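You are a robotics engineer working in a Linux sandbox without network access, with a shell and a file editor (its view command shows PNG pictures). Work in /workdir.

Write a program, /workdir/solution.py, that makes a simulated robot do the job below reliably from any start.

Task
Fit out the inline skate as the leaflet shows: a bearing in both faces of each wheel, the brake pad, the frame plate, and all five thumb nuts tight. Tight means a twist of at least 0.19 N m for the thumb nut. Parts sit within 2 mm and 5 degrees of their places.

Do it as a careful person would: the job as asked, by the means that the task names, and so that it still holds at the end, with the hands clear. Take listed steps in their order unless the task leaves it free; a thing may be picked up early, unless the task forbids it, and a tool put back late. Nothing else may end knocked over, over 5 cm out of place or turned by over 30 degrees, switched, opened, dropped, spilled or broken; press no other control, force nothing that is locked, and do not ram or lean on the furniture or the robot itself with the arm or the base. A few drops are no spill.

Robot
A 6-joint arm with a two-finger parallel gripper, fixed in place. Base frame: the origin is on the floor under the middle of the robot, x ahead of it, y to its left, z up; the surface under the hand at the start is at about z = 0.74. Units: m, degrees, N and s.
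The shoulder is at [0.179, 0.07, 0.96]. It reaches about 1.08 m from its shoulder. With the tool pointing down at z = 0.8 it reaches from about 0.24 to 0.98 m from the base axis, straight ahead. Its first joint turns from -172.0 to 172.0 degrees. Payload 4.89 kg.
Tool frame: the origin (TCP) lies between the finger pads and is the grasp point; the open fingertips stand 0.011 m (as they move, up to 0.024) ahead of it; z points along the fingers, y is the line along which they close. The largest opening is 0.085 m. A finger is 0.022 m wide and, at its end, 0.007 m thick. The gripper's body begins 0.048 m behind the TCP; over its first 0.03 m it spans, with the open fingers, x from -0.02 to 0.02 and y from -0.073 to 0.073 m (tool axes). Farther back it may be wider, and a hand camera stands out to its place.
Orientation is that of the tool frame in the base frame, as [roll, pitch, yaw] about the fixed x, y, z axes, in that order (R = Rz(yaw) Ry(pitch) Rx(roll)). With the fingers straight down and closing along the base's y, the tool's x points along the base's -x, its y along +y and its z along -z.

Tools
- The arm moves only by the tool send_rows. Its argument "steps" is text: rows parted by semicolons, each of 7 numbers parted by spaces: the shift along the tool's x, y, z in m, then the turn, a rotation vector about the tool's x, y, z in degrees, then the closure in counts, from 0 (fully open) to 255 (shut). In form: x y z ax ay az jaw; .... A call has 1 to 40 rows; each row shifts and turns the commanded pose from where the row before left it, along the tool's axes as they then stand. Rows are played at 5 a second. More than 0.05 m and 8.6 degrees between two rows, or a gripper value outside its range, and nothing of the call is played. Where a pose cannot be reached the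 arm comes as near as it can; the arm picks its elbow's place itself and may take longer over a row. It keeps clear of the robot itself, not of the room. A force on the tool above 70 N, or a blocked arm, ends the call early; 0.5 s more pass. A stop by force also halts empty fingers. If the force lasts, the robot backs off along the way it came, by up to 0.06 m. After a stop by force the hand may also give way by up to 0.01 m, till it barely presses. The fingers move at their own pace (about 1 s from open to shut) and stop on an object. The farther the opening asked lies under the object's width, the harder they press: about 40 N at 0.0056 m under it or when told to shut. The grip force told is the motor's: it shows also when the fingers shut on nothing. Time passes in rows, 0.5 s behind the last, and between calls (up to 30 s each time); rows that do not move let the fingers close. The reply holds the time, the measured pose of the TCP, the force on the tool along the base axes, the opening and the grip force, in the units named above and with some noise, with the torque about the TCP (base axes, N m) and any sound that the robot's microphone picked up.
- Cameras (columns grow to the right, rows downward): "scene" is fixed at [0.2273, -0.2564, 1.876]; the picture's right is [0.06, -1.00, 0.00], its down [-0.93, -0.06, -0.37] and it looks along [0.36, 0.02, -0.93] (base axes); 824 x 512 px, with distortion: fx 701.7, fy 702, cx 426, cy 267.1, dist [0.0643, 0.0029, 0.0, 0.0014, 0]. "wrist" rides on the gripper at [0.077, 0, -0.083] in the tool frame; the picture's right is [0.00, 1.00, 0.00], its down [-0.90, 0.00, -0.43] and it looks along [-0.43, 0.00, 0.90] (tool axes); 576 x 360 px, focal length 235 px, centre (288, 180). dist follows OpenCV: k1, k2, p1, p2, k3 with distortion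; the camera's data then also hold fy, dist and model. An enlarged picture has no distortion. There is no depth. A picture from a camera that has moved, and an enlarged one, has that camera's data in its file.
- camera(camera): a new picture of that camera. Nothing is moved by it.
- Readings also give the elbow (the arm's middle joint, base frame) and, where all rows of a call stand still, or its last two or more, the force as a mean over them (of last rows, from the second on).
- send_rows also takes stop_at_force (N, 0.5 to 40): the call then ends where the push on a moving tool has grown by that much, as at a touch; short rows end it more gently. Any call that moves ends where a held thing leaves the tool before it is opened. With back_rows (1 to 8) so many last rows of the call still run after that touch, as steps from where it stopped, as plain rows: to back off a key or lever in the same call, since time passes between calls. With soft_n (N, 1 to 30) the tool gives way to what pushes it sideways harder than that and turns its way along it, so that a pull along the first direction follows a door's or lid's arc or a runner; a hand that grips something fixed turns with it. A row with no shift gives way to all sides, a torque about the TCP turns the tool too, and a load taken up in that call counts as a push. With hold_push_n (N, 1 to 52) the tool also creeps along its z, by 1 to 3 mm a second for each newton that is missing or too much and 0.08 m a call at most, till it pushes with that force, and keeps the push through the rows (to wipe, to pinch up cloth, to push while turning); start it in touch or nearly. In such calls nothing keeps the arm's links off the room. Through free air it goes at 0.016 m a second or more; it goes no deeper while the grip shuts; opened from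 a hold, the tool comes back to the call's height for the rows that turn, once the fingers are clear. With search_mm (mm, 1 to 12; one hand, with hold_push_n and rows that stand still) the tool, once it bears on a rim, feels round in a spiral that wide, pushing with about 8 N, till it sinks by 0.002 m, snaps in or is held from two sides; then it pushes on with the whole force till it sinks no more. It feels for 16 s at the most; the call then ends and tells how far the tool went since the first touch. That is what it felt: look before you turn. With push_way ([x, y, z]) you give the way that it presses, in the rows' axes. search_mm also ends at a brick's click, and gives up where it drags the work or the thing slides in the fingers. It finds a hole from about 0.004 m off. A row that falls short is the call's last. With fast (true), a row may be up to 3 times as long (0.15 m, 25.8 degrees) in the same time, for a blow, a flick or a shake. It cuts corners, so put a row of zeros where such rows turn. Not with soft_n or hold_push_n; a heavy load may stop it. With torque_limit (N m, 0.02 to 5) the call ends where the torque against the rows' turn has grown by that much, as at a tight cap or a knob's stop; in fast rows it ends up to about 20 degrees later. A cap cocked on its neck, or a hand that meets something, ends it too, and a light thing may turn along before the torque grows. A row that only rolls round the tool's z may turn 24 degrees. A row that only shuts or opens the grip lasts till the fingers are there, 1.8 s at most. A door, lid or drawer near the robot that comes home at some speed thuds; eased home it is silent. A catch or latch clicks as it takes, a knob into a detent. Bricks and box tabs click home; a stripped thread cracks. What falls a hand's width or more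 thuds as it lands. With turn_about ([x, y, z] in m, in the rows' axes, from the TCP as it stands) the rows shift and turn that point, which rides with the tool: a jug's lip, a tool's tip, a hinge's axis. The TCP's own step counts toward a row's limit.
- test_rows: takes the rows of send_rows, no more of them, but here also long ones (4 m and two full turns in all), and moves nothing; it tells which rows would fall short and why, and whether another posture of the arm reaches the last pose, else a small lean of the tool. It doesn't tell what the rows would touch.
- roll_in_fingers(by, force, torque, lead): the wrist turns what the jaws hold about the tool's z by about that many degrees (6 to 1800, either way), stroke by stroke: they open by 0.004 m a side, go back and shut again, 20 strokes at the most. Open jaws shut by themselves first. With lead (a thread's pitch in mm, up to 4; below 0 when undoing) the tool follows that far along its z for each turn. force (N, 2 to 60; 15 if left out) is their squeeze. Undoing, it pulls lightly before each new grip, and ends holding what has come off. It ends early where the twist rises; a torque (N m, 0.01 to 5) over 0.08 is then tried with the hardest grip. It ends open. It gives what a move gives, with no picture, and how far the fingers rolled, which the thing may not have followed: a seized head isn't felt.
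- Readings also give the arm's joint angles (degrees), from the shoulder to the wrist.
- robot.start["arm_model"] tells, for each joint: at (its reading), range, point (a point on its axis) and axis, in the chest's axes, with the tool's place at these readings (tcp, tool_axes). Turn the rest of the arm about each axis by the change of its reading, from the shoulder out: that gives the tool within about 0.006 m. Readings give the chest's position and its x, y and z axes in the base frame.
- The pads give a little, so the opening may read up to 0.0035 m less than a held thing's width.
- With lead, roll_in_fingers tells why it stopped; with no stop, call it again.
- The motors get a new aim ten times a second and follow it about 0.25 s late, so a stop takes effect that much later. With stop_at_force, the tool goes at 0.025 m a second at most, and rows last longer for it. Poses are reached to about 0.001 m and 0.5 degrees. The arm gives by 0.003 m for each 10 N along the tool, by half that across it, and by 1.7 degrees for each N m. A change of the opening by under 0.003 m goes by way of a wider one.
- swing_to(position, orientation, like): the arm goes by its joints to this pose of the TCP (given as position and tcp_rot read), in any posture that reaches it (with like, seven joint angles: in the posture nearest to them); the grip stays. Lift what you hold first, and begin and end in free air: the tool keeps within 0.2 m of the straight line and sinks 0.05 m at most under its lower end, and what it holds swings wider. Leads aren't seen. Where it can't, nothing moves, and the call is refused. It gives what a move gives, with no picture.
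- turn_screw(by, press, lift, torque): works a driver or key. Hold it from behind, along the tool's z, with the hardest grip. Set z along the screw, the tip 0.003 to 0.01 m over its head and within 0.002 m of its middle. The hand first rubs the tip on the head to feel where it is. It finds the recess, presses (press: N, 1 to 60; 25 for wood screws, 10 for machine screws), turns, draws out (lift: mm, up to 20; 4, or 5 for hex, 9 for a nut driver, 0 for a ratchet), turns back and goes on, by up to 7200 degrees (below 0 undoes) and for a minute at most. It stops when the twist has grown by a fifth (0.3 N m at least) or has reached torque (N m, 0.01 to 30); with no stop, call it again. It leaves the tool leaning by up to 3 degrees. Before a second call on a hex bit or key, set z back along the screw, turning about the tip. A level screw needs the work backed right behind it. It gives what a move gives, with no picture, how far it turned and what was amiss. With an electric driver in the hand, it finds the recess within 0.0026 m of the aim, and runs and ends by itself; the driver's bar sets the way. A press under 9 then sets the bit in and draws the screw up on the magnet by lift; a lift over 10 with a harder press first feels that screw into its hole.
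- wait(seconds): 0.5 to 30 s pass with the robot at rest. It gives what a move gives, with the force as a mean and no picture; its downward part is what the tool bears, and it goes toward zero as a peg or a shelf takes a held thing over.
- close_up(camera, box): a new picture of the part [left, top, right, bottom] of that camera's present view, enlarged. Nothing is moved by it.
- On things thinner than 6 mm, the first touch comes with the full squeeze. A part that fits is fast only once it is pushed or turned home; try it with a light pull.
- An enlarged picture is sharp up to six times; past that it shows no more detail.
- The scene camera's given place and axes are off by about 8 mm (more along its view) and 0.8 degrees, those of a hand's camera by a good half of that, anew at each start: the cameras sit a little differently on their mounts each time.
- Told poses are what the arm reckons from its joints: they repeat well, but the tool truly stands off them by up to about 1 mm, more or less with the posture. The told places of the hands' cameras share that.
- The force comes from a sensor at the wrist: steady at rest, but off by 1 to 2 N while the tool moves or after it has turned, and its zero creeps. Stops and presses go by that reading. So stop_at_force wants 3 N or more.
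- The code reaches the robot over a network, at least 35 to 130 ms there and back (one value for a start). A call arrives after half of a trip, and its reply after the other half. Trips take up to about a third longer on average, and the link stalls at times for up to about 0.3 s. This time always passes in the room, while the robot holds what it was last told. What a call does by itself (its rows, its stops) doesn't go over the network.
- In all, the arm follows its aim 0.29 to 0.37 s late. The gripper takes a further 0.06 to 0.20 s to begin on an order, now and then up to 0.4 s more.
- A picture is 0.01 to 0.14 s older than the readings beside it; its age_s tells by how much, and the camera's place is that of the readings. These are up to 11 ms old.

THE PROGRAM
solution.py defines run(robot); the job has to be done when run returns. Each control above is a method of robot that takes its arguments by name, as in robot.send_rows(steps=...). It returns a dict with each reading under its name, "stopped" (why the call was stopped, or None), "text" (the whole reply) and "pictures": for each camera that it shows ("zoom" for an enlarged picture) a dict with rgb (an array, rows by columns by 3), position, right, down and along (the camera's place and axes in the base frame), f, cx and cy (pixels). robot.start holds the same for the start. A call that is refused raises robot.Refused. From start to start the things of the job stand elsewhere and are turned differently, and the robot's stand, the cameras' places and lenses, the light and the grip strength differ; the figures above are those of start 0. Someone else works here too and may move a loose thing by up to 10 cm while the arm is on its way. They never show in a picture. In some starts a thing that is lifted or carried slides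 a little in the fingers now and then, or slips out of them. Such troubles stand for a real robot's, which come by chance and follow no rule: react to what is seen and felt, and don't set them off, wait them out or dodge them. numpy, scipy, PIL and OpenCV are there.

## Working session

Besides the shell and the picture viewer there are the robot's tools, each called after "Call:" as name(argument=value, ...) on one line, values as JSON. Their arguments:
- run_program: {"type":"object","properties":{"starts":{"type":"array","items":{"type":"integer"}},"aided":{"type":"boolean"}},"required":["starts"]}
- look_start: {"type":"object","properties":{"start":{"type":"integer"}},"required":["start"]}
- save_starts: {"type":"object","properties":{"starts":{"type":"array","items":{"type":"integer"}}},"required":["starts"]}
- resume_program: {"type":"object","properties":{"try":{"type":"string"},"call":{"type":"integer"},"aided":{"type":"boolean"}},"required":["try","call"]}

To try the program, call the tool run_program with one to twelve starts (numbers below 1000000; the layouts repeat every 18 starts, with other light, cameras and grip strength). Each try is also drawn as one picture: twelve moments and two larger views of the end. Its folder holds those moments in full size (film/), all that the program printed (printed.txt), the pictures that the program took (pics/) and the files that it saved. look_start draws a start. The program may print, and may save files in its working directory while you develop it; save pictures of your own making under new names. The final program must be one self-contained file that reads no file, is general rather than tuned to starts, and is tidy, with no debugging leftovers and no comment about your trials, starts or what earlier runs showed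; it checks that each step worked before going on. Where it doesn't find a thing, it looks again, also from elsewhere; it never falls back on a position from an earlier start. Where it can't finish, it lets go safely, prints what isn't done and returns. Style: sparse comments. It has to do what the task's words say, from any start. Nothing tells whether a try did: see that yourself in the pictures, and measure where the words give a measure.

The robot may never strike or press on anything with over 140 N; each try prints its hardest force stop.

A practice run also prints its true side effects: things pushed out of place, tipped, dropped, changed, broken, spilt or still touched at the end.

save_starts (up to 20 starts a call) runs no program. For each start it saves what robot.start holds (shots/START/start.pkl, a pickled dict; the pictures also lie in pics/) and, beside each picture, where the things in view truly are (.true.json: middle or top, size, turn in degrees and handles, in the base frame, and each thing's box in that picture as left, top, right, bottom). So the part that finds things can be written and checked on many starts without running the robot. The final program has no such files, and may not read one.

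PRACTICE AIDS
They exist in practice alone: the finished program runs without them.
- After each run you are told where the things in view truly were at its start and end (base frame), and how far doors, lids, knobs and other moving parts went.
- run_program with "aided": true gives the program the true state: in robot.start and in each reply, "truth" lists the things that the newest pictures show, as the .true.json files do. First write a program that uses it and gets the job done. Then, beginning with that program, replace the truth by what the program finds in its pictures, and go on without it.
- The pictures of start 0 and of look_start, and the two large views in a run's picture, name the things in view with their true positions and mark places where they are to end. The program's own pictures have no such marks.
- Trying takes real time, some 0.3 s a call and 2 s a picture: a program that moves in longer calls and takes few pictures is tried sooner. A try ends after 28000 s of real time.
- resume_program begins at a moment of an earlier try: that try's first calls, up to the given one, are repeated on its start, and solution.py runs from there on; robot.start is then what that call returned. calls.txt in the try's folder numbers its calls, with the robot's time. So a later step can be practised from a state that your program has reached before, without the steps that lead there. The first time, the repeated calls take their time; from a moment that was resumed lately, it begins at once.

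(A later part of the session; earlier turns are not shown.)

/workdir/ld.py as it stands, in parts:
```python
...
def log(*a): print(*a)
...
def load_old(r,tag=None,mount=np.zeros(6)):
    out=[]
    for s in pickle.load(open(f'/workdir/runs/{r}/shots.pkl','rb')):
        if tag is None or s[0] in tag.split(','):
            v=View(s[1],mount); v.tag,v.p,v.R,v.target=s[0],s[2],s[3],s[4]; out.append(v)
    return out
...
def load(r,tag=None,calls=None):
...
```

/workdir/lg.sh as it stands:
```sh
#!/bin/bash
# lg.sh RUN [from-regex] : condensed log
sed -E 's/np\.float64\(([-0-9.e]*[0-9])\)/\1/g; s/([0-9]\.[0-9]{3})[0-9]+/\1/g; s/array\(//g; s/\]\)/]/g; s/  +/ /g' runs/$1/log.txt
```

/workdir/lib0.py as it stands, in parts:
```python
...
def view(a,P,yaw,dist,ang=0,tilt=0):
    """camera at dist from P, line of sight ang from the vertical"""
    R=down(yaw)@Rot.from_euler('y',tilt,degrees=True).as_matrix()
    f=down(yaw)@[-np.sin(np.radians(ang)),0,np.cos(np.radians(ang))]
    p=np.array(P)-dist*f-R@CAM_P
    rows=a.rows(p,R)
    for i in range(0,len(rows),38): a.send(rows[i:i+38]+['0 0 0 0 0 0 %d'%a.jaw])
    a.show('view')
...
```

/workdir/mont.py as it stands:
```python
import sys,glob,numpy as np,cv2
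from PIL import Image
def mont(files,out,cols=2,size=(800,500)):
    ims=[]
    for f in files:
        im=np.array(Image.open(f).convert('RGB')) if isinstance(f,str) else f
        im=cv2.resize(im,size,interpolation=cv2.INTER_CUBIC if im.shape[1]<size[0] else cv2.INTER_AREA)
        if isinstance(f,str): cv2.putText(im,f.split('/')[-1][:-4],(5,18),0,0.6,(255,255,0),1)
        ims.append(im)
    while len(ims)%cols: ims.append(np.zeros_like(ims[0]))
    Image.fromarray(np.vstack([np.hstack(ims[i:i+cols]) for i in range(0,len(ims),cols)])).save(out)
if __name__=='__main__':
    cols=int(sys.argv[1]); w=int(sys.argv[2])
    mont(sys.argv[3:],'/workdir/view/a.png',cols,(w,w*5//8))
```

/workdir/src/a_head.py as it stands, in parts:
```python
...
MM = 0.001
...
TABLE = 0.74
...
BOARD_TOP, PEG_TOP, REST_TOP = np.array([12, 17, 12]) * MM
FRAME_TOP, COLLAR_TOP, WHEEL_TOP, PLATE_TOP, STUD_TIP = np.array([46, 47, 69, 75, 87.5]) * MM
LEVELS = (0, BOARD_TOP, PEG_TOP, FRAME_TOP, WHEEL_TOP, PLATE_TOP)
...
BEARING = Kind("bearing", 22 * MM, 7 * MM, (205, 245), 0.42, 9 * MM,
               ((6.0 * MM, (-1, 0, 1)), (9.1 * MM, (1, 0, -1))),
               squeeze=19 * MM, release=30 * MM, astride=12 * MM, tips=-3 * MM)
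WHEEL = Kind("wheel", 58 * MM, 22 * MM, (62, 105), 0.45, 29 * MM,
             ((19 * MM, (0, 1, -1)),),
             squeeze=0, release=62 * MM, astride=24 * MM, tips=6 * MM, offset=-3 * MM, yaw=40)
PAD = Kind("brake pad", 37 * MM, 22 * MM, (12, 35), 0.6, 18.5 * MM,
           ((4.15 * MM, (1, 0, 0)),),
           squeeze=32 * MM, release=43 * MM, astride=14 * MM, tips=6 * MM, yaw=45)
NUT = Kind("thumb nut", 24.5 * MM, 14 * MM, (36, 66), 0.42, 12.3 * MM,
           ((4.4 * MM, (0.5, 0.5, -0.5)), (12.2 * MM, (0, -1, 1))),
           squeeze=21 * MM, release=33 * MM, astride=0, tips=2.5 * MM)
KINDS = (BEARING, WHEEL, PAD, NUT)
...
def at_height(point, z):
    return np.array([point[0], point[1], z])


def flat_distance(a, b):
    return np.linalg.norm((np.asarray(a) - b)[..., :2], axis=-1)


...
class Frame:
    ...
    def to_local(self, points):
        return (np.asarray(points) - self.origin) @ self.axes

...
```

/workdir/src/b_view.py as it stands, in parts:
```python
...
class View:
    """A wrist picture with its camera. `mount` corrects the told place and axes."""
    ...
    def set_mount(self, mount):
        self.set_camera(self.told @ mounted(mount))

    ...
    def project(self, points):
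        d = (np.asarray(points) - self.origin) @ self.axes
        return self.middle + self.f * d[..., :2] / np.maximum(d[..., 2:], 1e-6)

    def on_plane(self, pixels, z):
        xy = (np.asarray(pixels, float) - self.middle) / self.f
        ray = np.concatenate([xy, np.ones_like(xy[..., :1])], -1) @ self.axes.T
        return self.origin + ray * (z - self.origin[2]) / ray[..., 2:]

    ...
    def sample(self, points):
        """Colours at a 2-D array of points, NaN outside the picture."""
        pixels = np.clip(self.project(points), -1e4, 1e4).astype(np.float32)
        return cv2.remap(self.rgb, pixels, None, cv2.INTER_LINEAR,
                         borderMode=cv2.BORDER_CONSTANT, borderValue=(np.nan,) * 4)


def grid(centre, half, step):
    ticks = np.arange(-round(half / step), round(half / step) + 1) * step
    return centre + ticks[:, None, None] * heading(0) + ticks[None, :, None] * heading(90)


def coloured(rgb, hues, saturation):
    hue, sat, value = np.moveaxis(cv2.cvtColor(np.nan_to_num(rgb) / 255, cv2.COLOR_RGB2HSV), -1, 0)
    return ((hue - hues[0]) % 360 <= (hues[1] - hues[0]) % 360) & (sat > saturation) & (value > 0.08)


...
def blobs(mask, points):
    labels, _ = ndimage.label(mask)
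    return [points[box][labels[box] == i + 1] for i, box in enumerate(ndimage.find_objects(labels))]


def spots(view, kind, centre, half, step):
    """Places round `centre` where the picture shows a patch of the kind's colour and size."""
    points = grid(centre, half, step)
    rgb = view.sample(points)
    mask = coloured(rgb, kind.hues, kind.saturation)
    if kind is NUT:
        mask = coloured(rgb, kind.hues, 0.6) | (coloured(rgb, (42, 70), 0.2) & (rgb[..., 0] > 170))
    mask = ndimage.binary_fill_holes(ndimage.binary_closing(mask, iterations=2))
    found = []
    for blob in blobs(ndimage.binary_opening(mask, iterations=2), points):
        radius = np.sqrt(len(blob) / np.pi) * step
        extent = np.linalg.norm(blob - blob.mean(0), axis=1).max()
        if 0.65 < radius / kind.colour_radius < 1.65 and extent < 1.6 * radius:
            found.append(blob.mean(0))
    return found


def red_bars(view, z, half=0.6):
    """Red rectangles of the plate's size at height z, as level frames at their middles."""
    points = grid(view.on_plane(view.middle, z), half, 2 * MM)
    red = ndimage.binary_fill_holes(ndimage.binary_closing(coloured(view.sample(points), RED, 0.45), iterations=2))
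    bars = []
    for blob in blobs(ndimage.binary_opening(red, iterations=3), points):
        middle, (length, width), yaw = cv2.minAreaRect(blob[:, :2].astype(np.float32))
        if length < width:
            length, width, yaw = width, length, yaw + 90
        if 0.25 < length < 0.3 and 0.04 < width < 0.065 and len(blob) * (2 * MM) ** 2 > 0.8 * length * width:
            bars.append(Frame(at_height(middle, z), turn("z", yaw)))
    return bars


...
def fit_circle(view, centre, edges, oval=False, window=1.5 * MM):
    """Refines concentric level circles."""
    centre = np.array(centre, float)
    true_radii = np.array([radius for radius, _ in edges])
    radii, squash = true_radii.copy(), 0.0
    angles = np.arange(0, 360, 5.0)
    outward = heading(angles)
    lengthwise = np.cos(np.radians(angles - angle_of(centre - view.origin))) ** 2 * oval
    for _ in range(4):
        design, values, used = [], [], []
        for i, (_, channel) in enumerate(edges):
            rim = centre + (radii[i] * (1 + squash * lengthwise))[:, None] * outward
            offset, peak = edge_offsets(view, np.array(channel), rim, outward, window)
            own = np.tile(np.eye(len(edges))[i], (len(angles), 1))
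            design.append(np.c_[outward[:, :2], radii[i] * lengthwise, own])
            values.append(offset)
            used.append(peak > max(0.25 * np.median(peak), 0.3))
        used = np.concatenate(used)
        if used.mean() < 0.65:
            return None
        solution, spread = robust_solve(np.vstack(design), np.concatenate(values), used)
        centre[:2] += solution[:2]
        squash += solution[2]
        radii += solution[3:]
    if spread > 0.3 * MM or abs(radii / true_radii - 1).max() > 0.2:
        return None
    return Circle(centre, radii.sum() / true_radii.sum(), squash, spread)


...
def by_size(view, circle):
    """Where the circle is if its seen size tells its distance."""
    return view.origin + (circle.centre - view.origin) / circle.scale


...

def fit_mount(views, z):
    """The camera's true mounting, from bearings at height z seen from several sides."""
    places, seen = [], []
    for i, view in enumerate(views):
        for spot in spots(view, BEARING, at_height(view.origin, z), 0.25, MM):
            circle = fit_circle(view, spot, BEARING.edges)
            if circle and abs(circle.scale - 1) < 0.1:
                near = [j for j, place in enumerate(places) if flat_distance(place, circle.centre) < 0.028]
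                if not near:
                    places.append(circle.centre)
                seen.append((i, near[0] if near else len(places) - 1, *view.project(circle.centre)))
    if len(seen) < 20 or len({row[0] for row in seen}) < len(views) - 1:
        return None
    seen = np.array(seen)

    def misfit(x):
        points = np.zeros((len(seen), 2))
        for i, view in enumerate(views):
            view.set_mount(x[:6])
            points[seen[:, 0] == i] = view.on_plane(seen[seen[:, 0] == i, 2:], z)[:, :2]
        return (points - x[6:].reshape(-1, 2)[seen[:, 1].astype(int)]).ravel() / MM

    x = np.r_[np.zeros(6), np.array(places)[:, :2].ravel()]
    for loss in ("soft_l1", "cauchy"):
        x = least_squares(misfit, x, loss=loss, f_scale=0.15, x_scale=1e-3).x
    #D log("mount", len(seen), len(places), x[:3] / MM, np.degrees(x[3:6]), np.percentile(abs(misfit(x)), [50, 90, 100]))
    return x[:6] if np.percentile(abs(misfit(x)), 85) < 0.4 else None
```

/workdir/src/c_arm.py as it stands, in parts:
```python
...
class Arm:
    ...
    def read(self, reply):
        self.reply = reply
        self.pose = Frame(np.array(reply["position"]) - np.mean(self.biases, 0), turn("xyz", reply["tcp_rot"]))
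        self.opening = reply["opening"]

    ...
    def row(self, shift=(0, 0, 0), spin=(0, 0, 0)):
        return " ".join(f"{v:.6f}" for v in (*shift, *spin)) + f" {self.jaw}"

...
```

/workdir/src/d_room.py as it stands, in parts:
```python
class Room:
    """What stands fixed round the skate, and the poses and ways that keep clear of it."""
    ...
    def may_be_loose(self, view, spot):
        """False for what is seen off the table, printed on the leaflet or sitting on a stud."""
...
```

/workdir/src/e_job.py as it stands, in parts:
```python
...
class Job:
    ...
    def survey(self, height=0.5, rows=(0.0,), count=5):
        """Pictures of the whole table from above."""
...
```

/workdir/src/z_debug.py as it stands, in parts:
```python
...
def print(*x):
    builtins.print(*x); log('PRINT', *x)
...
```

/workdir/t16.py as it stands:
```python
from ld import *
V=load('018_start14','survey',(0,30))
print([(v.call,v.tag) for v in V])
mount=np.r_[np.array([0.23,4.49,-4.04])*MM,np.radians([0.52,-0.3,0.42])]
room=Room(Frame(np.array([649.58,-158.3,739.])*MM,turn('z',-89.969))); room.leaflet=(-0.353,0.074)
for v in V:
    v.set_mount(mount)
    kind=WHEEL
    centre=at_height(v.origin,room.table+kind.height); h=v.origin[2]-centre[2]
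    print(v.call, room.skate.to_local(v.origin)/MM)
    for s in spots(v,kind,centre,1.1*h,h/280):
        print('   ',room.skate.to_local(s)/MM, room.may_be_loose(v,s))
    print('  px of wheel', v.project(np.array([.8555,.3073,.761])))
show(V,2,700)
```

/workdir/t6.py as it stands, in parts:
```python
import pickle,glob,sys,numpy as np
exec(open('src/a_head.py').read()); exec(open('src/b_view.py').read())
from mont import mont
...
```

View /workdir/view/a.png

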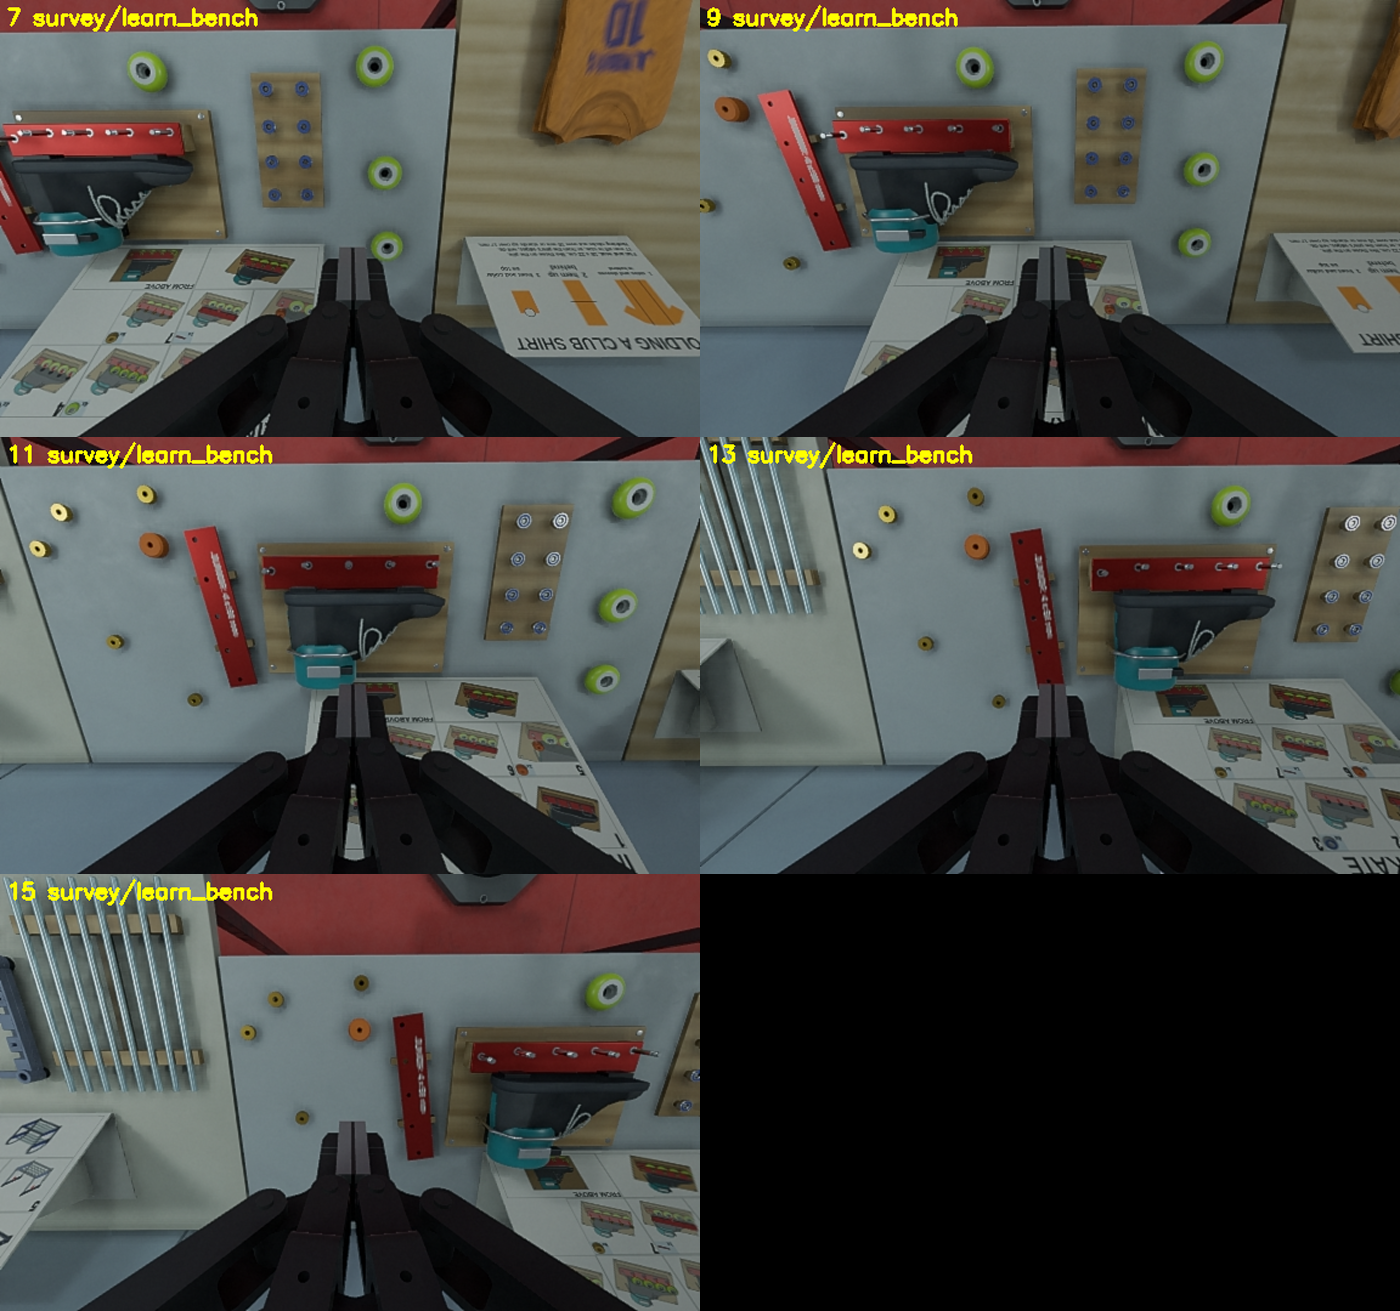

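```bash
cd /workdir && cat src/exp_survey.py; ls shots/14 shots/14/pics; python3 -c "
import json,glob
d=json.load(open(glob.glob('shots/14/pics/*scene.true.json')[0]))
print(type(d)); 
for t in (d if isinstance(d,list) else d['things']): print({k:t[k] for k in t if k not in ('box','handles')})
" | cut -c1-220; cat t14.py | head -50
```

```text
import pickle
class Arm:
    def __init__(s, robot):
        s.robot=robot; s.r=robot.start; s.jaw=0
        s.p=np.array(s.r['position']); s.R=Rotation.from_euler('xyz', s.r['tcp_rot'], degrees=True).as_matrix()
    def go(s,p,R):
        rv=Rotation.from_matrix(s.R.T@R).as_rotvec()
        n=int(max(1,np.ceil(np.linalg.norm(p-s.p)/.048),np.ceil(np.degrees(np.linalg.norm(rv))/8.3)))
        out=[];Rc=s.R
        for i in range(n):
            d=Rc.T@(p-s.p)/n
            out.append(' '.join('%.6f'%v for v in [*d,*np.degrees(rv/n)])+' %d'%s.jaw)
            Rc=Rc@Rotation.from_rotvec(rv/n).as_matrix()
        s.p,s.R=p,R
        s.r=s.robot.send_rows(steps='; '.join(out+['0 0 0 0 0 0 %d'%s.jaw]*2))
def run(robot):
    a=Arm(robot); a.jaw=255
    O=np.array([.06,0,0])
    az=[-65,-35,-5,25]
    if bearing_of(a.p-O)>-20: az=az[::-1]
    a.go(at_height(a.p,1.14),a.R)
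    S=[]
    for z in az:
        R=down(z,-15)
        a.go(at_height(O+0.58*heading(z),1.26)-R@CAMERA_IN_TOOL,R)
        c=robot.camera(camera='wrist')['pictures']['wrist']
        S.append(dict(c,reply={k:v for k,v in a.r.items() if k!='pictures'},cmd=(a.p,a.R)))
    pickle.dump(S,open('survey.pkl','wb'))
shots/14:
pics
start.pkl

shots/14/pics:
000_scene.json
000_scene.png
000_scene.true.json
000_wrist.json
000_wrist.png
000_wrist.true.json
<class 'dict'>
{'name': 'ball bearing', 'centre': [0.587, 0.166, 0.76], 'size': [0.022, 0.021, 0.007], 'yaw': -90.0, 'tilt': 0, 'foot_top_z': [0.757, 0.764]}
{'name': 'ball bearing', 'centre': [0.587, 0.11, 0.76], 'size': [0.022, 0.021, 0.007], 'yaw': -90.0, 'tilt': 0, 'foot_top_z': [0.757, 0.764]}
{'name': 'ball bearing', 'centre': [0.643, 0.166, 0.76], 'size': [0.022, 0.021, 0.007], 'yaw': -90.0, 'tilt': 0, 'foot_top_z': [0.757, 0.764]}
{'name': 'ball bearing', 'centre': [0.643, 0.11, 0.76], 'size': [0.022, 0.021, 0.007], 'yaw': -90.0, 'tilt': 0, 'foot_top_z': [0.757, 0.764]}
{'name': 'ball bearing', 'centre': [0.699, 0.166, 0.76], 'size': [0.022, 0.021, 0.007], 'yaw': -90.0, 'tilt': 0, 'foot_top_z': [0.757, 0.764]}
{'name': 'ball bearing', 'centre': [0.699, 0.11, 0.76], 'size': [0.022, 0.021, 0.007], 'yaw': -90.0, 'tilt': 0, 'foot_top_z': [0.757, 0.764]}
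{'name': 'ball bearing', 'centre': [0.755, 0.166, 0.76], 'size': [0.022, 0.021, 0.007], 'yaw': -90.0, 'tilt': 0, 'foot_top_z': [0.757, 0.764]}
{'name': 'ball bearing', 'centre': [0.755, 0.11, 0.76], 'size': [0.022, 0.021, 0.007], 'yaw': -90.0, 'tilt': 0, 'foot_top_z': [0.757, 0.764]}
{'name': 'skate wheel', 'centre': [0.555, 0.279, 0.751], 'size': [0.058, 0.058, 0.022], 'yaw': -31.0, 'tilt': 0, 'foot_top_z': [0.74, 0.762]}
{'name': 'skate wheel', 'centre': [0.72, 0.3, 0.751], 'size': [0.058, 0.058, 0.022], 'yaw': 47.0, 'tilt': 0, 'foot_top_z': [0.74, 0.762]}
{'name': 'skate wheel', 'centre': [0.56, -0.076, 0.751], 'size': [0.058, 0.058, 0.022], 'yaw': 169.0, 'tilt': 0, 'foot_top_z': [0.74, 0.762]}
{'name': 'skate wheel', 'centre': [0.856, 0.307, 0.751], 'size': [0.058, 0.058, 0.022], 'yaw': 64.0, 'tilt': 0, 'foot_top_z': [0.74, 0.762]}
{'name': 'brake pad', 'centre': [0.617, -0.476, 0.751], 'size': [0.038, 0.036, 0.022], 'yaw': 28.0, 'tilt': 0, 'foot_top_z': [0.74, 0.762]}
{'name': 'outer frame plate', 'centre': [0.728, -0.377, 0.755], 'size': [0.272, 0.05, 0.006], 'yaw': 8.0, 'tilt': 0, 'foot_top_z': [0.752, 0.758]}
{'name': 'thumb nut', 'centre': [0.779, -0.583, 0.747], 'size': [0.025, 0.025, 0.014], 'yaw': 36.0, 'tilt': 0, 'foot_top_z': [0.74, 0.754]}
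{'name': 'thumb nut', 'centre': [0.568, -0.614, 0.747], 'size': [0.025, 0.025, 0.014], 'yaw': -104.0, 'tilt': 0, 'foot_top_z': [0.74, 0.754]}
from ld import *
for r in ('016_start4','016_start8','016_start17'):
    print(r)
    for v in load_old(r)[::2]:
        C=turn('y',-CAMERA_PITCH)@np.array([[0,1,0],[-1,0,0],[0,0,1.]]).T
        Rc=v.told.axes@C.T
        print(v.tag,round(angle_of(-v.R[:,0])),(v.p-(v.told.origin-Rc@[.077,0,-.0825]))*1e3, Rotation.from_matrix(v.R@Rc.T).as_rotvec(degrees=True))
```

```bash
cd /workdir && python3 - <<'EOF'
import re
s=open('src/b_view.py').read()
old=s[s.index('def spots('):s.index('def red_bars')]
new='''def spots(view, kind, centre, half, step):
    """Places round `centre` where the picture shows a patch or ring of the kind's colour and size."""
    points = grid(centre, half, step)
    rgb = view.sample(points)
    mask = coloured(rgb, kind.hues, kind.saturation)
    if kind is NUT:
        mask = coloured(rgb, kind.hues, 0.6) | (coloured(rgb, (42, 70), 0.2) & (rgb[..., 0] > 170))
    mask = ndimage.binary_fill_holes(ndimage.binary_closing(mask, iterations=2))
    found = []
    for blob in blobs(ndimage.binary_opening(mask, iterations=1 if kind is WHEEL else 2), points):
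        outline = cv2.convexHull(blob[:, :2].astype(np.float32))
        area, (middle, extent) = cv2.contourArea(outline), cv2.minEnclosingCircle(outline)
        radius = np.sqrt(area / np.pi) + step / 2
        if 0.65 < radius / kind.colour_radius < 1.65 and extent < 1.5 * radius and len(blob) * step ** 2 > 0.3 * area:
            found.append(at_height(middle, centre[2]))
    return found


'''
open('src/b_view.py','w').write(s.replace(old,new))
EOF
cat > t17.py <<'EOF'
from ld import *
names={BEARING:'ball bearing',WHEEL:'skate wheel',PAD:'brake pad',NUT:'thumb nut'}
tot={k:[0,0,0,0] for k in KINDS}
for st in range(18):
    r=glob.glob(f'runs/01[45]_start{st}')[0]
    S=pickle.load(open(r+'/survey.pkl','rb'))
    V=[View(s,np.zeros(6)) for s in S]
    T=[]
    for f in glob.glob(f'shots/{st}/pics/*.true.json'):
        for t in json.load(open(f))['things']:
            if not any(t['name']==u['name'] and t['centre']==u['centre'] for u in T): T.append(t)
    sk=[s for s in map(skate_in,V) if s]
    room=Room(sk[0]); room.leaflet=(-0.42,0.1)
    line=f'{st}: '
    for k in KINDS:
        true=[np.array(t['centre']) for t in T if t['name']==names[k]]
        cnt=[0]*len(true); fp=[]
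        for v in V:
            c=at_height(v.origin,TABLE+k.height+PEG_TOP*(k is BEARING)); h=v.origin[2]-c[2]
            for s in spots(v,k,c,1.1*h,h/280):
                d=[flat_distance(s,t) for t in true]
                if d and min(d)<0.025: cnt[int(np.argmin(d))]+=1
                elif room.may_be_loose(v,s): fp.append(tuple((room.skate.to_local(s)[:2]/MM).round().astype(int).tolist()))
        tot[k][0]+=sum(cnt); tot[k][1]+=len(true); tot[k][2]+=cnt.count(0); tot[k][3]+=len(fp)
        line+=f'{k.name[:5]} {"".join(map(str,cnt))} {fp if fp else ""} '
    print(line)
print({k.name:v for k,v in tot.items()})
EOF
python3 t17.py; python3 t16.py
```

```text
0: beari 11111110  wheel 2232 [(-457, -14), (-452, 100)] brake 3  thumb 11 [(378, -64), (259, -36), (173, 153)] 
1: beari 11222223  wheel 2232  brake 2  thumb 22 [(169, -110), (103, -85), (169, -112), (102, -88), (460, 95), (166, -111), (99, -86), (461, 98)] 
2: beari 11111101  wheel 2220  brake 2  thumb 40 [(294, -34), (319, 57), (310, 175), (289, -32), (315, 61)] 
3: beari 00100000  wheel 2232  brake 3  thumb 23 [(330, -52), (381, -20), (313, 28), (333, -48), (385, -15), (315, 35), (335, -47), (386, -13), (313, 39)] 
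4: beari 11111000  wheel 2122  brake 4  thumb 12 [(0, -107), (-2, -115), (-1, -116)] 
5: beari 21222202  wheel 3423  brake 2  thumb 11 [(14, -93), (125, -109), (16, -94), (18, -95), (125, -113), (18, -97), (457, 117)] 
6: beari 22221112  wheel 3332  brake 2  thumb 12 [(163, 232)] 
7: beari 21212122 [(-42, 95)] wheel 2332  brake 1  thumb 01  
8: beari 12121213  wheel 2212  brake 2  thumb 22 [(170, 101), (505, -82), (178, 97), (426, -100), (509, -89), (183, 87)] 
9: beari 11101100  wheel 2211  brake 4  thumb 01 [(427, -87), (386, -38)] 
10: beari 11100000  wheel 2221  brake 2  thumb 32 [(315, -97), (177, -85), (408, 154), (172, -85), (303, -97), (390, 153), (160, -92)] 
11: beari 22221100  wheel 3322  brake 2  thumb 12 [(183, -61), (432, 0), (188, -47)] 
12: beari 11112120  wheel 2433  brake 2  thumb 10  
13: beari 22222233 [(-83, 51)] wheel 2322  brake 3  thumb 20 [(-18, -99), (327, -78)] 
14: beari 11111110  wheel 2231  brake 3  thumb 22 [(312, -112), (502, -36), (501, -32), (305, -102), (291, 240)] 
15: beari 11111110  wheel 3423  brake 3  thumb 03 [(381, 23), (213, 157), (382, 10), (213, 134)] 
16: beari 22332222  wheel 3211  brake 2  thumb 31 [(180, 20), (175, 21), (171, 163), (195, 216)] 
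17: beari 01010100  wheel 3320  brake 2  thumb 10  
{'bearing': [167, 144, 31, 2], 'wheel': [159, 72, 2, 2], 'brake pad': [44, 18, 0, 0], 'thumb nut': [52, 36, 7, 69]}
[(7, 'survey/learn_bench'), (9, 'survey/learn_bench'), (11, 'survey/learn_bench'), (13, 'survey/learn_bench'), (15, 'survey/learn_bench')]
7 [-400.64    3.43  504.89]
    [-435.65  -93.67   22.  ] True
    [-88.5 -89.6  22. ] True
    [-455.32   68.31   22.  ] True
    [-462.33  200.93   22.  ] True
  px of wheel [319.14 204.72]
9 [-200.33    4.18  506.11]
    [-431.05  -92.85   22.  ] True
    [-83.78 -88.2   22.  ] True
    [-450.27   68.31   22.  ] True
    [-456.82  200.4    22.  ] True
  px of wheel [409.52 201.53]
11 [ -1.13   3.97 506.21]
    [-425.48  -92.31   22.  ] True
    [-80.03 -88.05  22.  ] True
    [-445.18   68.17   22.  ] True
    [-451.42  200.73   22.  ] True
  px of wheel [499.67 201.01]
13 [199.57   3.5  506.39]
    [-74.23 -87.8   22.  ] True
  px of wheel [590.01 202.23]
15 [333.94 -74.22 504.72]
    [-70.57 -89.85  22.  ] True
  px of wheel [635.3  230.86]
```

```bash
cd /workdir && ./lg.sh 018_start14 | grep -v -E '^ [0-9]+ [0-9.]+ ' | cut -c1-200 | sed -n '/===== brake/,$p'
```

```text
===== brake pad 356 592.7
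 best [0 6 0] worth 23.8 clear 177.5 stretch 0.697 roll 9
 measure brake pad ([ 617.29, -476.44, 761. ], 1.009, 0.025, 2.167)
 best [45.03 0. ] worth 12.0 clear 26.6 stretch 0.624 roll 96
 measure brake pad ([ 616.6 , -476.27, 761. ], 1.014, 0.034, 1.985)
 at hover brake pad [ 617.29 -476.44 739. ] [-0.69 0.17 0. ] ([0.617, -0.476, 0.751], 28.0, 0, [0.74, 0.762]
 held [ 0.2 0. 27.78]
 in hand brake pad ([ 0.04, 0.32, -0. ], [ 1.68, 0.32, -2.08], 0.023, 0.042)
 on stud brake pad 0 0 depth 36.8 [-0.24 -0.64 50.7 ]
 feel top [121.5 8. 0. ] rise 0.7
===== plate 379 633.8
 best [0 6 0] worth 23.8 clear 221.4 stretch 0.783 roll 9
plates [Frame(origin=[ 0.73, -0.39, 0.76], axes=[[ 0.99, -0.13, 0. ],
 [ 0.13, 0.99, 0. ],
 [ 0. , 0. , 1. ]])] ([0.728, -0.377, 0.755], 8.0, 0, [0.752, 0.758]
 best [0.01 0. 0. ] worth 6.0 clear 20.3 stretch 0.663 roll 46
 plate fit [1.28 0.01 1.04] [0.18 0.48] [ 0. -0.03 -0. 0.06 0. -0.03] [1.048, 1.043, 1.013]
 plate fit [ 0. -0. -0.02] [-0.02 0. ] [ 0. -0.03 -0. 0.05 0. -0.03] [1.039, 1.036, 1.008]
 held plate [ 7.8 -10.78 10.93] [-179.9 0.2 -179.78]
 plate fit [-0.2 0.05 0.76] [ 0.2 -0.01] [ 0. -0.03 -0. 0.06 0. -0.03] [1.002, 1.041, 0.96]
 plate fit [ 0. -0. -0.01] [-0.02 0. ] [-0. -0.03 0. 0.06 -0. -0.03] [0.992, 1.035, 0.954]
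 plate in hand [ 8. -10.73 10.18] [-179.9 0.02 -179.77] [ 7.95 10.75 -9.85] ([0.661, -0.158, 0.873], -90.0, 0, [0.87, 0.876]
 plate fit [ 0.35 -0.26 -0.26] [-0.14 0.13] [-0. 0.02 0. -0.03 -0. 0.02] [1.054, 1.033, 0.977]
 plate fit [ 0. -0. -0.01] [-0.01 0. ] [-0. 0.01 0. -0.03 -0. 0.01] [1.058, 1.035, 0.975]
 plate in hand [ 7.65 -10.99 10.44] [-179.9 0.17 -179.9 ] [ 7.6 10.99 -9.6 ] ([0.659, -0.158, 0.846], -90.0, 25, [0.832, 0.859]
 plate on studs 0 0 [-0.15 -0.06 83.86] ([0.659, -0.158, 0.83], -90.0, 25, [0.817, 0.844]
 feel top [-28.5 2. 0. ] rise 0.8
 feel top [-90.5 2. 0. ] rise 0.9
 feel top [93. 2. 0.] rise 0.8
===== thumb nut 1 411 694.5
 best [0 6 0] worth 23.8 clear 169.5 stretch 0.642 roll 10
 measure thumb nut ([ 543.29, -473.5 , 753. ], 0.994, 0.261, -1.247)
 best [0.03 0. ] worth 12.0 clear 33.0 stretch 0.566 roll 55
 measure thumb nut ([ 543.15, -473.08, 753. ], 0.994, 0.18, -0.808)
 at hover thumb nut [ 543.29 -473.5 739. ] [-0.14 0.42 0. ] ([0.568, -0.614, 0.747], -104.0, 0, [0.74, 0.754]
 held [-0.09 0. 25.39]
 in hand thumb nut ([-0.98, 0.66, -0.01], [-0.58, 0.66, -0.54], 0.004, 0.216)
 on stud thumb nut 1 0 0 depth 3.9 [-0.02 0.37 83.61]
 feel top [-121.5 0. 0. ] rise 8.2
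 feel top [-121.5 0. 0. ] rise 0.7
===== thumb nut 2 444 906.7
 best [0 6 0] worth 23.8 clear 109.6 stretch 0.760 roll 9
 measure thumb nut ([ 567.56, -614.34, 753. ], 0.998, 0.21, -0.278)
 best [0.03 0. ] worth 12.0 clear 36.5 stretch 0.688 roll 60
 measure thumb nut ([ 567.19, -613.71, 753. ], 0.993, 0.184, -0.944)
 at hover thumb nut [ 567.56 -614.34 739. ] [-0.37 0.64 0. ] ([0.568, -0.614, 0.747], -104.0, 0, [0.74, 0.754]
 held [-0.52 0. 25.19]
 in hand thumb nut ([-0.1 , 0.47, 0. ], [-0.23, 0.47, 0.18], 0.02, 0.248)
 on stud thumb nut 2 0 0 depth 3.2 [ 0.19 -0.06 84.3 ]
 feel top [-59.5 0. 0. ] rise 8.2
 feel top [-59.5 0. 0. ] rise 0.8
===== thumb nut 3 481 1126.0
 best [ 0 14 0] worth 22.2 clear 69.7 stretch 0.796 roll 8
 measure thumb nut ([ 620.96, -665.32, 753. ], 0.996, 0.142, -0.782)
 best [0.03 0. ] worth 12.0 clear 43.7 stretch 0.762 roll 58
 measure thumb nut ([ 620.79, -665.52, 753. ], 0.993, 0.134, -0.973)
 at hover thumb nut [ 620.96 -665.32 739. ] [-0.17 -0.19 0. ] ([0.779, -0.583, 0.747], 36.0, 0, [0.74, 0.754]
 held [-0.33 0. 25.99]
SLIPPED
 best [0 6 0] worth 23.8 clear 190.9 stretch 0.658 roll 10
strays thumb nut [[395.81, -77.08, 14. ]]
 best [0 6 0] worth 23.8 clear 137.7 stretch 0.719 roll 9
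 measure thumb nut ([ 573.94, -556.35, 753. ], 1.000, 0.208, 0.072)
 best [0.03 0. ] worth 12.0 clear 43.7 stretch 0.648 roll 57
 measure thumb nut ([ 573.87, -555.79, 753. ], 0.994, 0.154, -0.836)
 at hover thumb nut [ 573.94 -556.35 739. ] [-0.07 0.56 0. ] ([0.779, -0.583, 0.747], 36.0, 0, [0.74, 0.754]
 held [ 0.8 0. 25.09]
 in hand thumb nut ([-0.36, 0.76, -0. ], [-0.54, 0.76, 0.24], 0.016, 0.22)
 on stud thumb nut 3 0 0 depth 3.2 [-0.09 0.4 84.3 ]
 feel top [2.5 0. 0. ] rise 8.2
 feel top [2.5 0. 0. ] rise 0.7
===== thumb nut 4 531 1374.6
 best [ 0 22 0] worth 20.6 clear 98.9 stretch 0.793 roll 8
 measure thumb nut ([ 778.21, -582.55, 753. ], 0.992, 0.207, -1.766)
 best [-79.05 6. ] worth 5.1 clear 43.4 stretch 0.796 roll -33
 measure thumb nut ([ 778.57, -583.07, 753. ], 0.993, 0.153, -0.865)
 at hover thumb nut [ 778.21 -582.55 739. ] [ 0.36 -0.52 0. ] ([0.779, -0.583, 0.747], 36.0, 0, [0.74, 0.754]
 held [ 0.08 0. 26.52]
 best [] worth 23.3 clear 44.1 stretch 0.737 roll -32
 set down [ 739.58 -538.3 739. ] [ 0.43 -0.17 -0.5 ]
 best [ 0 14 0] worth 22.2 clear 126.4 stretch 0.793 roll 8
 measure thumb nut ([ 740.22, -537.78, 753. ], 0.995, 0.195, -0.985)
 best [0.03 0. ] worth 12.0 clear 43.7 stretch 0.759 roll 47
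 measure thumb nut ([ 740.29, -537.57, 753. ], 0.993, 0.179, -0.909)
 at hover thumb nut [ 740.22 -537.78 739. ] [0.07 0.21 0. ] ([0.74, -0.538, 0.747], 37.0, 0, [0.74, 0.754]
 held [ 0.98 0. 25.58]
 in hand thumb nut ([-0.72, 0.45, 0. ], [-1.28, 0.45, 0.75], 0.019, 0.28)
 on stud thumb nut 4 0 0 depth 3.0 [-0.1 -0.06 84.5 ]
 feel top [64.5 0. 0. ] rise 8.3
 feel top [64.5 0. 0. ] rise 0.8
===== thumb nut 5 581 1619.1
 best [ 0 26 0] worth 19.8 clear 118.6 stretch 0.786 roll 8
 measure thumb nut ([ 893.41, -457.64, 753. ], 0.99, 0.186, -2.291)
 best [-63.77 12. ] worth 4.2 clear 43.2 stretch 0.799 roll -28
 measure thumb nut ([ 893.75, -457.62, 753. ], 0.987, 0.202, -1.507)
 at hover thumb nut [ 893.41 -457.64 739. ] [0.34 0.02 0. ] ([0.65, -0.223, 0.823], 36.0, 0, [0.816, 0.83]
 held [ 0.93 0. 26.47]
 best [] worth 21.9 clear 42.8 stretch 0.714 roll -28
 set down [ 789.58 -468.3 739. ] [ 0.04 -0.18 -0.3 ]
 best [ 0 14 0] worth 22.2 clear 157.4 stretch 0.793 roll 8
 measure thumb nut ([ 789.79, -468.8 , 753. ], 0.995, 0.153, -0.971)
 best [0.03 0. ] worth 12.0 clear 30.1 stretch 0.759 roll 41
 measure thumb nut ([ 789.94, -468.81, 753. ], 0.996, 0.216, -0.557)
 at hover thumb nut [ 789.79 -468.8 739. ] [ 0.14 -0.01 0. ] ([0.65, -0.223, 0.823], 36.0, 0, [0.816, 0.83]
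 held [-0.07 0. 25.68]
 in hand thumb nut None
 best [] worth 19.0 clear 43.7 stretch 0.682 roll 42
 set down [ 689.58 -478.3 739. ] [0.06 0.66 0. ]
 best [0 6 0] worth 23.8 clear 169.5 stretch 0.755 roll 9
 measure thumb nut None
strays thumb nut []
 best [0 6 0] worth 23.8 clear 169.5 stretch 0.753 roll 9
 measure thumb nut ([ 689.71, -477.66, 753. ], 0.998, 0.196, -0.261)
 best [0.03 0. ] worth 12.0 clear 25.8 stretch 0.681 roll 47
 measure thumb nut ([ 689.46, -477.5 , 753. ], 0.994, 0.177, -0.802)
 at hover thumb nut [ 689.71 -477.66 739. ] [-0.25 0.16 0. ] ([0.65, -0.223, 0.823], 36.0, 0, [0.816, 0.83]
 held [ 0.31 0. 24.98]
 in hand thumb nut ([-0.32, 0.18, -0. ], [-0.93, 0.18, 0.8 ], 0.017, 0.297)
 on stud thumb nut 5 0 0 depth 4.2 [ 0.31 0.04 83.3 ]
 feel top [121.5 8. 0. ] rise 7.3
 feel top [121.5 8. 0. ] rise -0.1
PRINT The skate is fitted out.
```

```bash
cd /workdir && for r in runs/014_* runs/016_* runs/012_* runs/017* runs/018*; do echo $r $(ls -l --time-style=full-iso $r | awk 'NR>1{print $9, substr($7,1,8)}' | tr '\n' ' '); done; ls -l --time-style=full-iso runs/018_start14/pics | awk 'NR>1{print $9, substr($7,1,8)}' | awk 'NR%30==1'; tail -3 runs/018_start14/calls.txt; tail -2 runs/017_start14/calls.txt
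```

```text
runs/014_start0 calls.txt 00:00:00 film 05:34:10 film.png 00:00:00 pics 05:34:04 printed.txt 05:33:50 solution.py 05:33:49 survey.pkl 05:34:04
runs/014_start1 calls.txt 00:00:00 film 05:34:08 film.png 00:00:00 pics 05:34:02 printed.txt 05:33:51 solution.py 05:33:50 survey.pkl 05:34:02
runs/014_start2 calls.txt 00:00:00 film 05:34:27 film.png 00:00:00 pics 05:34:21 printed.txt 05:34:10 solution.py 05:34:09 survey.pkl 05:34:21
runs/014_start3 calls.txt 00:00:00 film 05:34:45 film.png 00:00:00 pics 05:34:39 printed.txt 05:34:28 solution.py 05:34:28 survey.pkl 05:34:39
runs/014_start4 calls.txt 00:00:00 film 05:34:06 film.png 00:00:00 pics 05:34:01 printed.txt 05:33:49 solution.py 05:33:49 survey.pkl 05:34:01
runs/014_start5 calls.txt 00:00:00 film 05:34:26 film.png 00:00:00 pics 05:34:21 printed.txt 05:34:10 solution.py 05:34:09 survey.pkl 05:34:21
runs/014_start6 calls.txt 00:00:00 film 05:34:08 film.png 00:00:00 pics 05:34:03 printed.txt 05:33:50 solution.py 05:33:49 survey.pkl 05:34:03
runs/014_start7 calls.txt 00:00:00 film 05:34:25 film.png 00:00:00 pics 05:34:20 printed.txt 05:34:09 solution.py 05:34:08 survey.pkl 05:34:20
runs/014_start8 calls.txt 00:00:00 film 05:34:25 film.png 00:00:00 pics 05:34:20 printed.txt 05:34:09 solution.py 05:34:09 survey.pkl 05:34:20
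runs/016_start17 calls.txt 00:00:00 film 05:41:43 film.png 00:00:00 log.txt 05:41:33 pics 05:41:36 printed.txt 05:40:30 shots.pkl 05:41:37 solution.py 05:40:29
runs/016_start4 calls.txt 00:00:00 film 05:41:50 film.png 00:00:00 log.txt 05:41:40 pics 05:41:42 printed.txt 05:40:29 shots.pkl 05:41:43 solution.py 05:40:28
runs/016_start8 calls.txt 00:00:00 film 05:41:55 film.png 00:00:00 log.txt 05:41:46 pics 05:41:47 printed.txt 05:40:29 shots.pkl 05:41:48 solution.py 05:40:28
runs/012_start14 calls.txt 00:00:00 film 05:28:10 film.png 00:00:00 log.txt 05:27:52 pics 05:27:57 printed.txt 05:25:36 solution.py 05:25:36
runs/012_start2 calls.txt 00:00:00 film 05:28:06 film.png 00:00:00 log.txt 05:27:53 pics 05:27:58 printed.txt 05:25:37 solution.py 05:25:36
runs/017_start14 calls.txt 00:00:00 film 05:53:36 film.png 00:00:00 log.txt 05:53:21 pics 05:53:19 printed.txt 05:51:30 shots.pkl 05:53:21 solution.py 05:51:29
runs/018_start14 calls.txt 00:00:00 film 06:53:48 film.png 00:00:00 log.txt 06:52:27 pics 06:46:52 printed.txt 06:52:27 shots.pkl 06:52:27 solution.py 06:09:42
000_scene.json 00:00:00
043_zoom.json 00:00:00
111_zoom.json 00:00:00
211_zoom.json 00:00:00
258_wrist.json 00:00:00
321_zoom.json 00:00:00
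401_zoom.json 00:00:00
502_zoom.json 00:00:00
607_zoom.json 00:00:00
686_wrist.json 00:00:00
659 1910.0 s send_rows
660 1911.6 s send_rows
661 1913.6 s send_rows
196 340.9 s camera
197 341.8 s send_rows
```

```bash
cd /workdir && python3 - <<'EOF'
def sub(f,old,new,n=1):
    s=open(f).read(); assert s.count(old)>=1,(f,old); open(f,'w').write(s.replace(old,new) if n==0 else s.replace(old,new,n))
sub('src/a_head.py','np.array([46, 47, 69, 75, 87.5])','np.array([46, 47.5, 69.5, 75.5, 87.5])')
sub('src/b_view.py','if spread > 0.3 * MM or','if spread > 0.45 * MM or')
s=open('src/b_view.py').read()
old=s[s.index('def fit_mount('):]
new='''def fit_mount(views, z):
    """The camera's true mounting, from bearings at height z seen from several sides."""
    places, seen = [], []
    for i, view in enumerate(views):
        for spot in spots(view, BEARING, at_height(view.origin, z), 0.25, MM):
            circle = fit_circle(view, spot, BEARING.edges)
            if circle and abs(circle.scale - 1) < 0.1:
                near = [j for j, place in enumerate(places) if flat_distance(place, circle.centre) < 0.028]
                if not near:
                    places.append(circle.centre)
                distance = np.linalg.norm(by_size(view, circle) - view.origin)
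                seen.append((i, near[0] if near else len(places) - 1, distance, *view.project(circle.centre)))
    if len(seen) < 20 or len({row[0] for row in seen}) < len(views) - 1:
        return None
    seen = np.array(seen)
    which_view, which_bearing = seen[:, :2].astype(int).T

    def misfit(x):
        points = np.zeros((len(seen), 3))
        for i, view in enumerate(views):
            view.set_mount(x[:6])
            points[which_view == i] = view.on_plane(seen[which_view == i, 3:], z)
        distances = np.linalg.norm(points - np.array([view.origin for view in views])[which_view], axis=1)
        return np.c_[points[:, :2] - x[6:].reshape(-1, 2)[which_bearing], 0.4 * (distances - seen[:, 2])].ravel() / MM

    x = np.r_[np.zeros(6), np.array(places)[:, :2].ravel()]
    for loss in ("soft_l1", "cauchy"):
        x = least_squares(misfit, x, loss=loss, f_scale=0.2, x_scale=1e-3).x
    #D log("mount", len(seen), len(places), x[:3] / MM, np.degrees(x[3:6]), np.percentile(abs(misfit(x).reshape(-1, 3)), [50, 90, 100], axis=0).T.ravel(), np.median(misfit(x)[2::3]) / 0.4)
    return x[:6] if np.percentile(abs(misfit(x)), 80) < 0.6 else None
'''
open('src/b_view.py','w').write(s.replace(old,new))
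EOF
cat > t18.py <<'EOF'
from ld import *
V=load('018_start14','calibrate')
for v in V: v.set_mount(np.zeros(6))
for i in range(3): m=fit_mount(V,0.763)
for r in ('016_start4','016_start8','016_start17'):
    V=load_old(r); print(r,[v.tag for v in V][:20])
EOF
D=1 python3 t18.py
```

```text
mount 46 8 [ 0.14  4.52 -3.04] [ 0.55 -0.28  0.44] [0.1  0.32 0.7  0.08 0.15 0.23 0.13 0.27 0.46] 0.10887090577169078
mount 46 8 [ 0.13  4.49 -3.35] [ 0.54 -0.28  0.44] [0.11 0.27 0.64 0.09 0.14 0.24 0.11 0.34 0.51] 0.05819675330213936
mount 46 8 [ 0.14  4.48 -3.35] [ 0.53 -0.28  0.44] [0.1  0.27 0.64 0.09 0.14 0.24 0.12 0.31 0.41] 0.06458065594108775
016_start4 ['table', 'table', 'table', 'table', 'table', 'stud', 'stud', 'stud', 'stud', 'stud', 'cal', 'cal', 'cal', 'cal', 'cal', 'cal', 'padw', 'pad', 'platew', 'plate']
016_start8 ['table', 'table', 'table', 'table', 'table', 'stud', 'stud', 'stud', 'stud', 'stud', 'cal', 'cal', 'cal', 'cal', 'cal', 'cal', 'padw', 'pad', 'platew', 'plate']
016_start17 ['table', 'table', 'table', 'table', 'table', 'stud', 'stud', 'stud', 'stud', 'stud', 'cal', 'cal', 'cal', 'cal', 'cal', 'cal', 'padw', 'pad', 'platew', 'plate']
```

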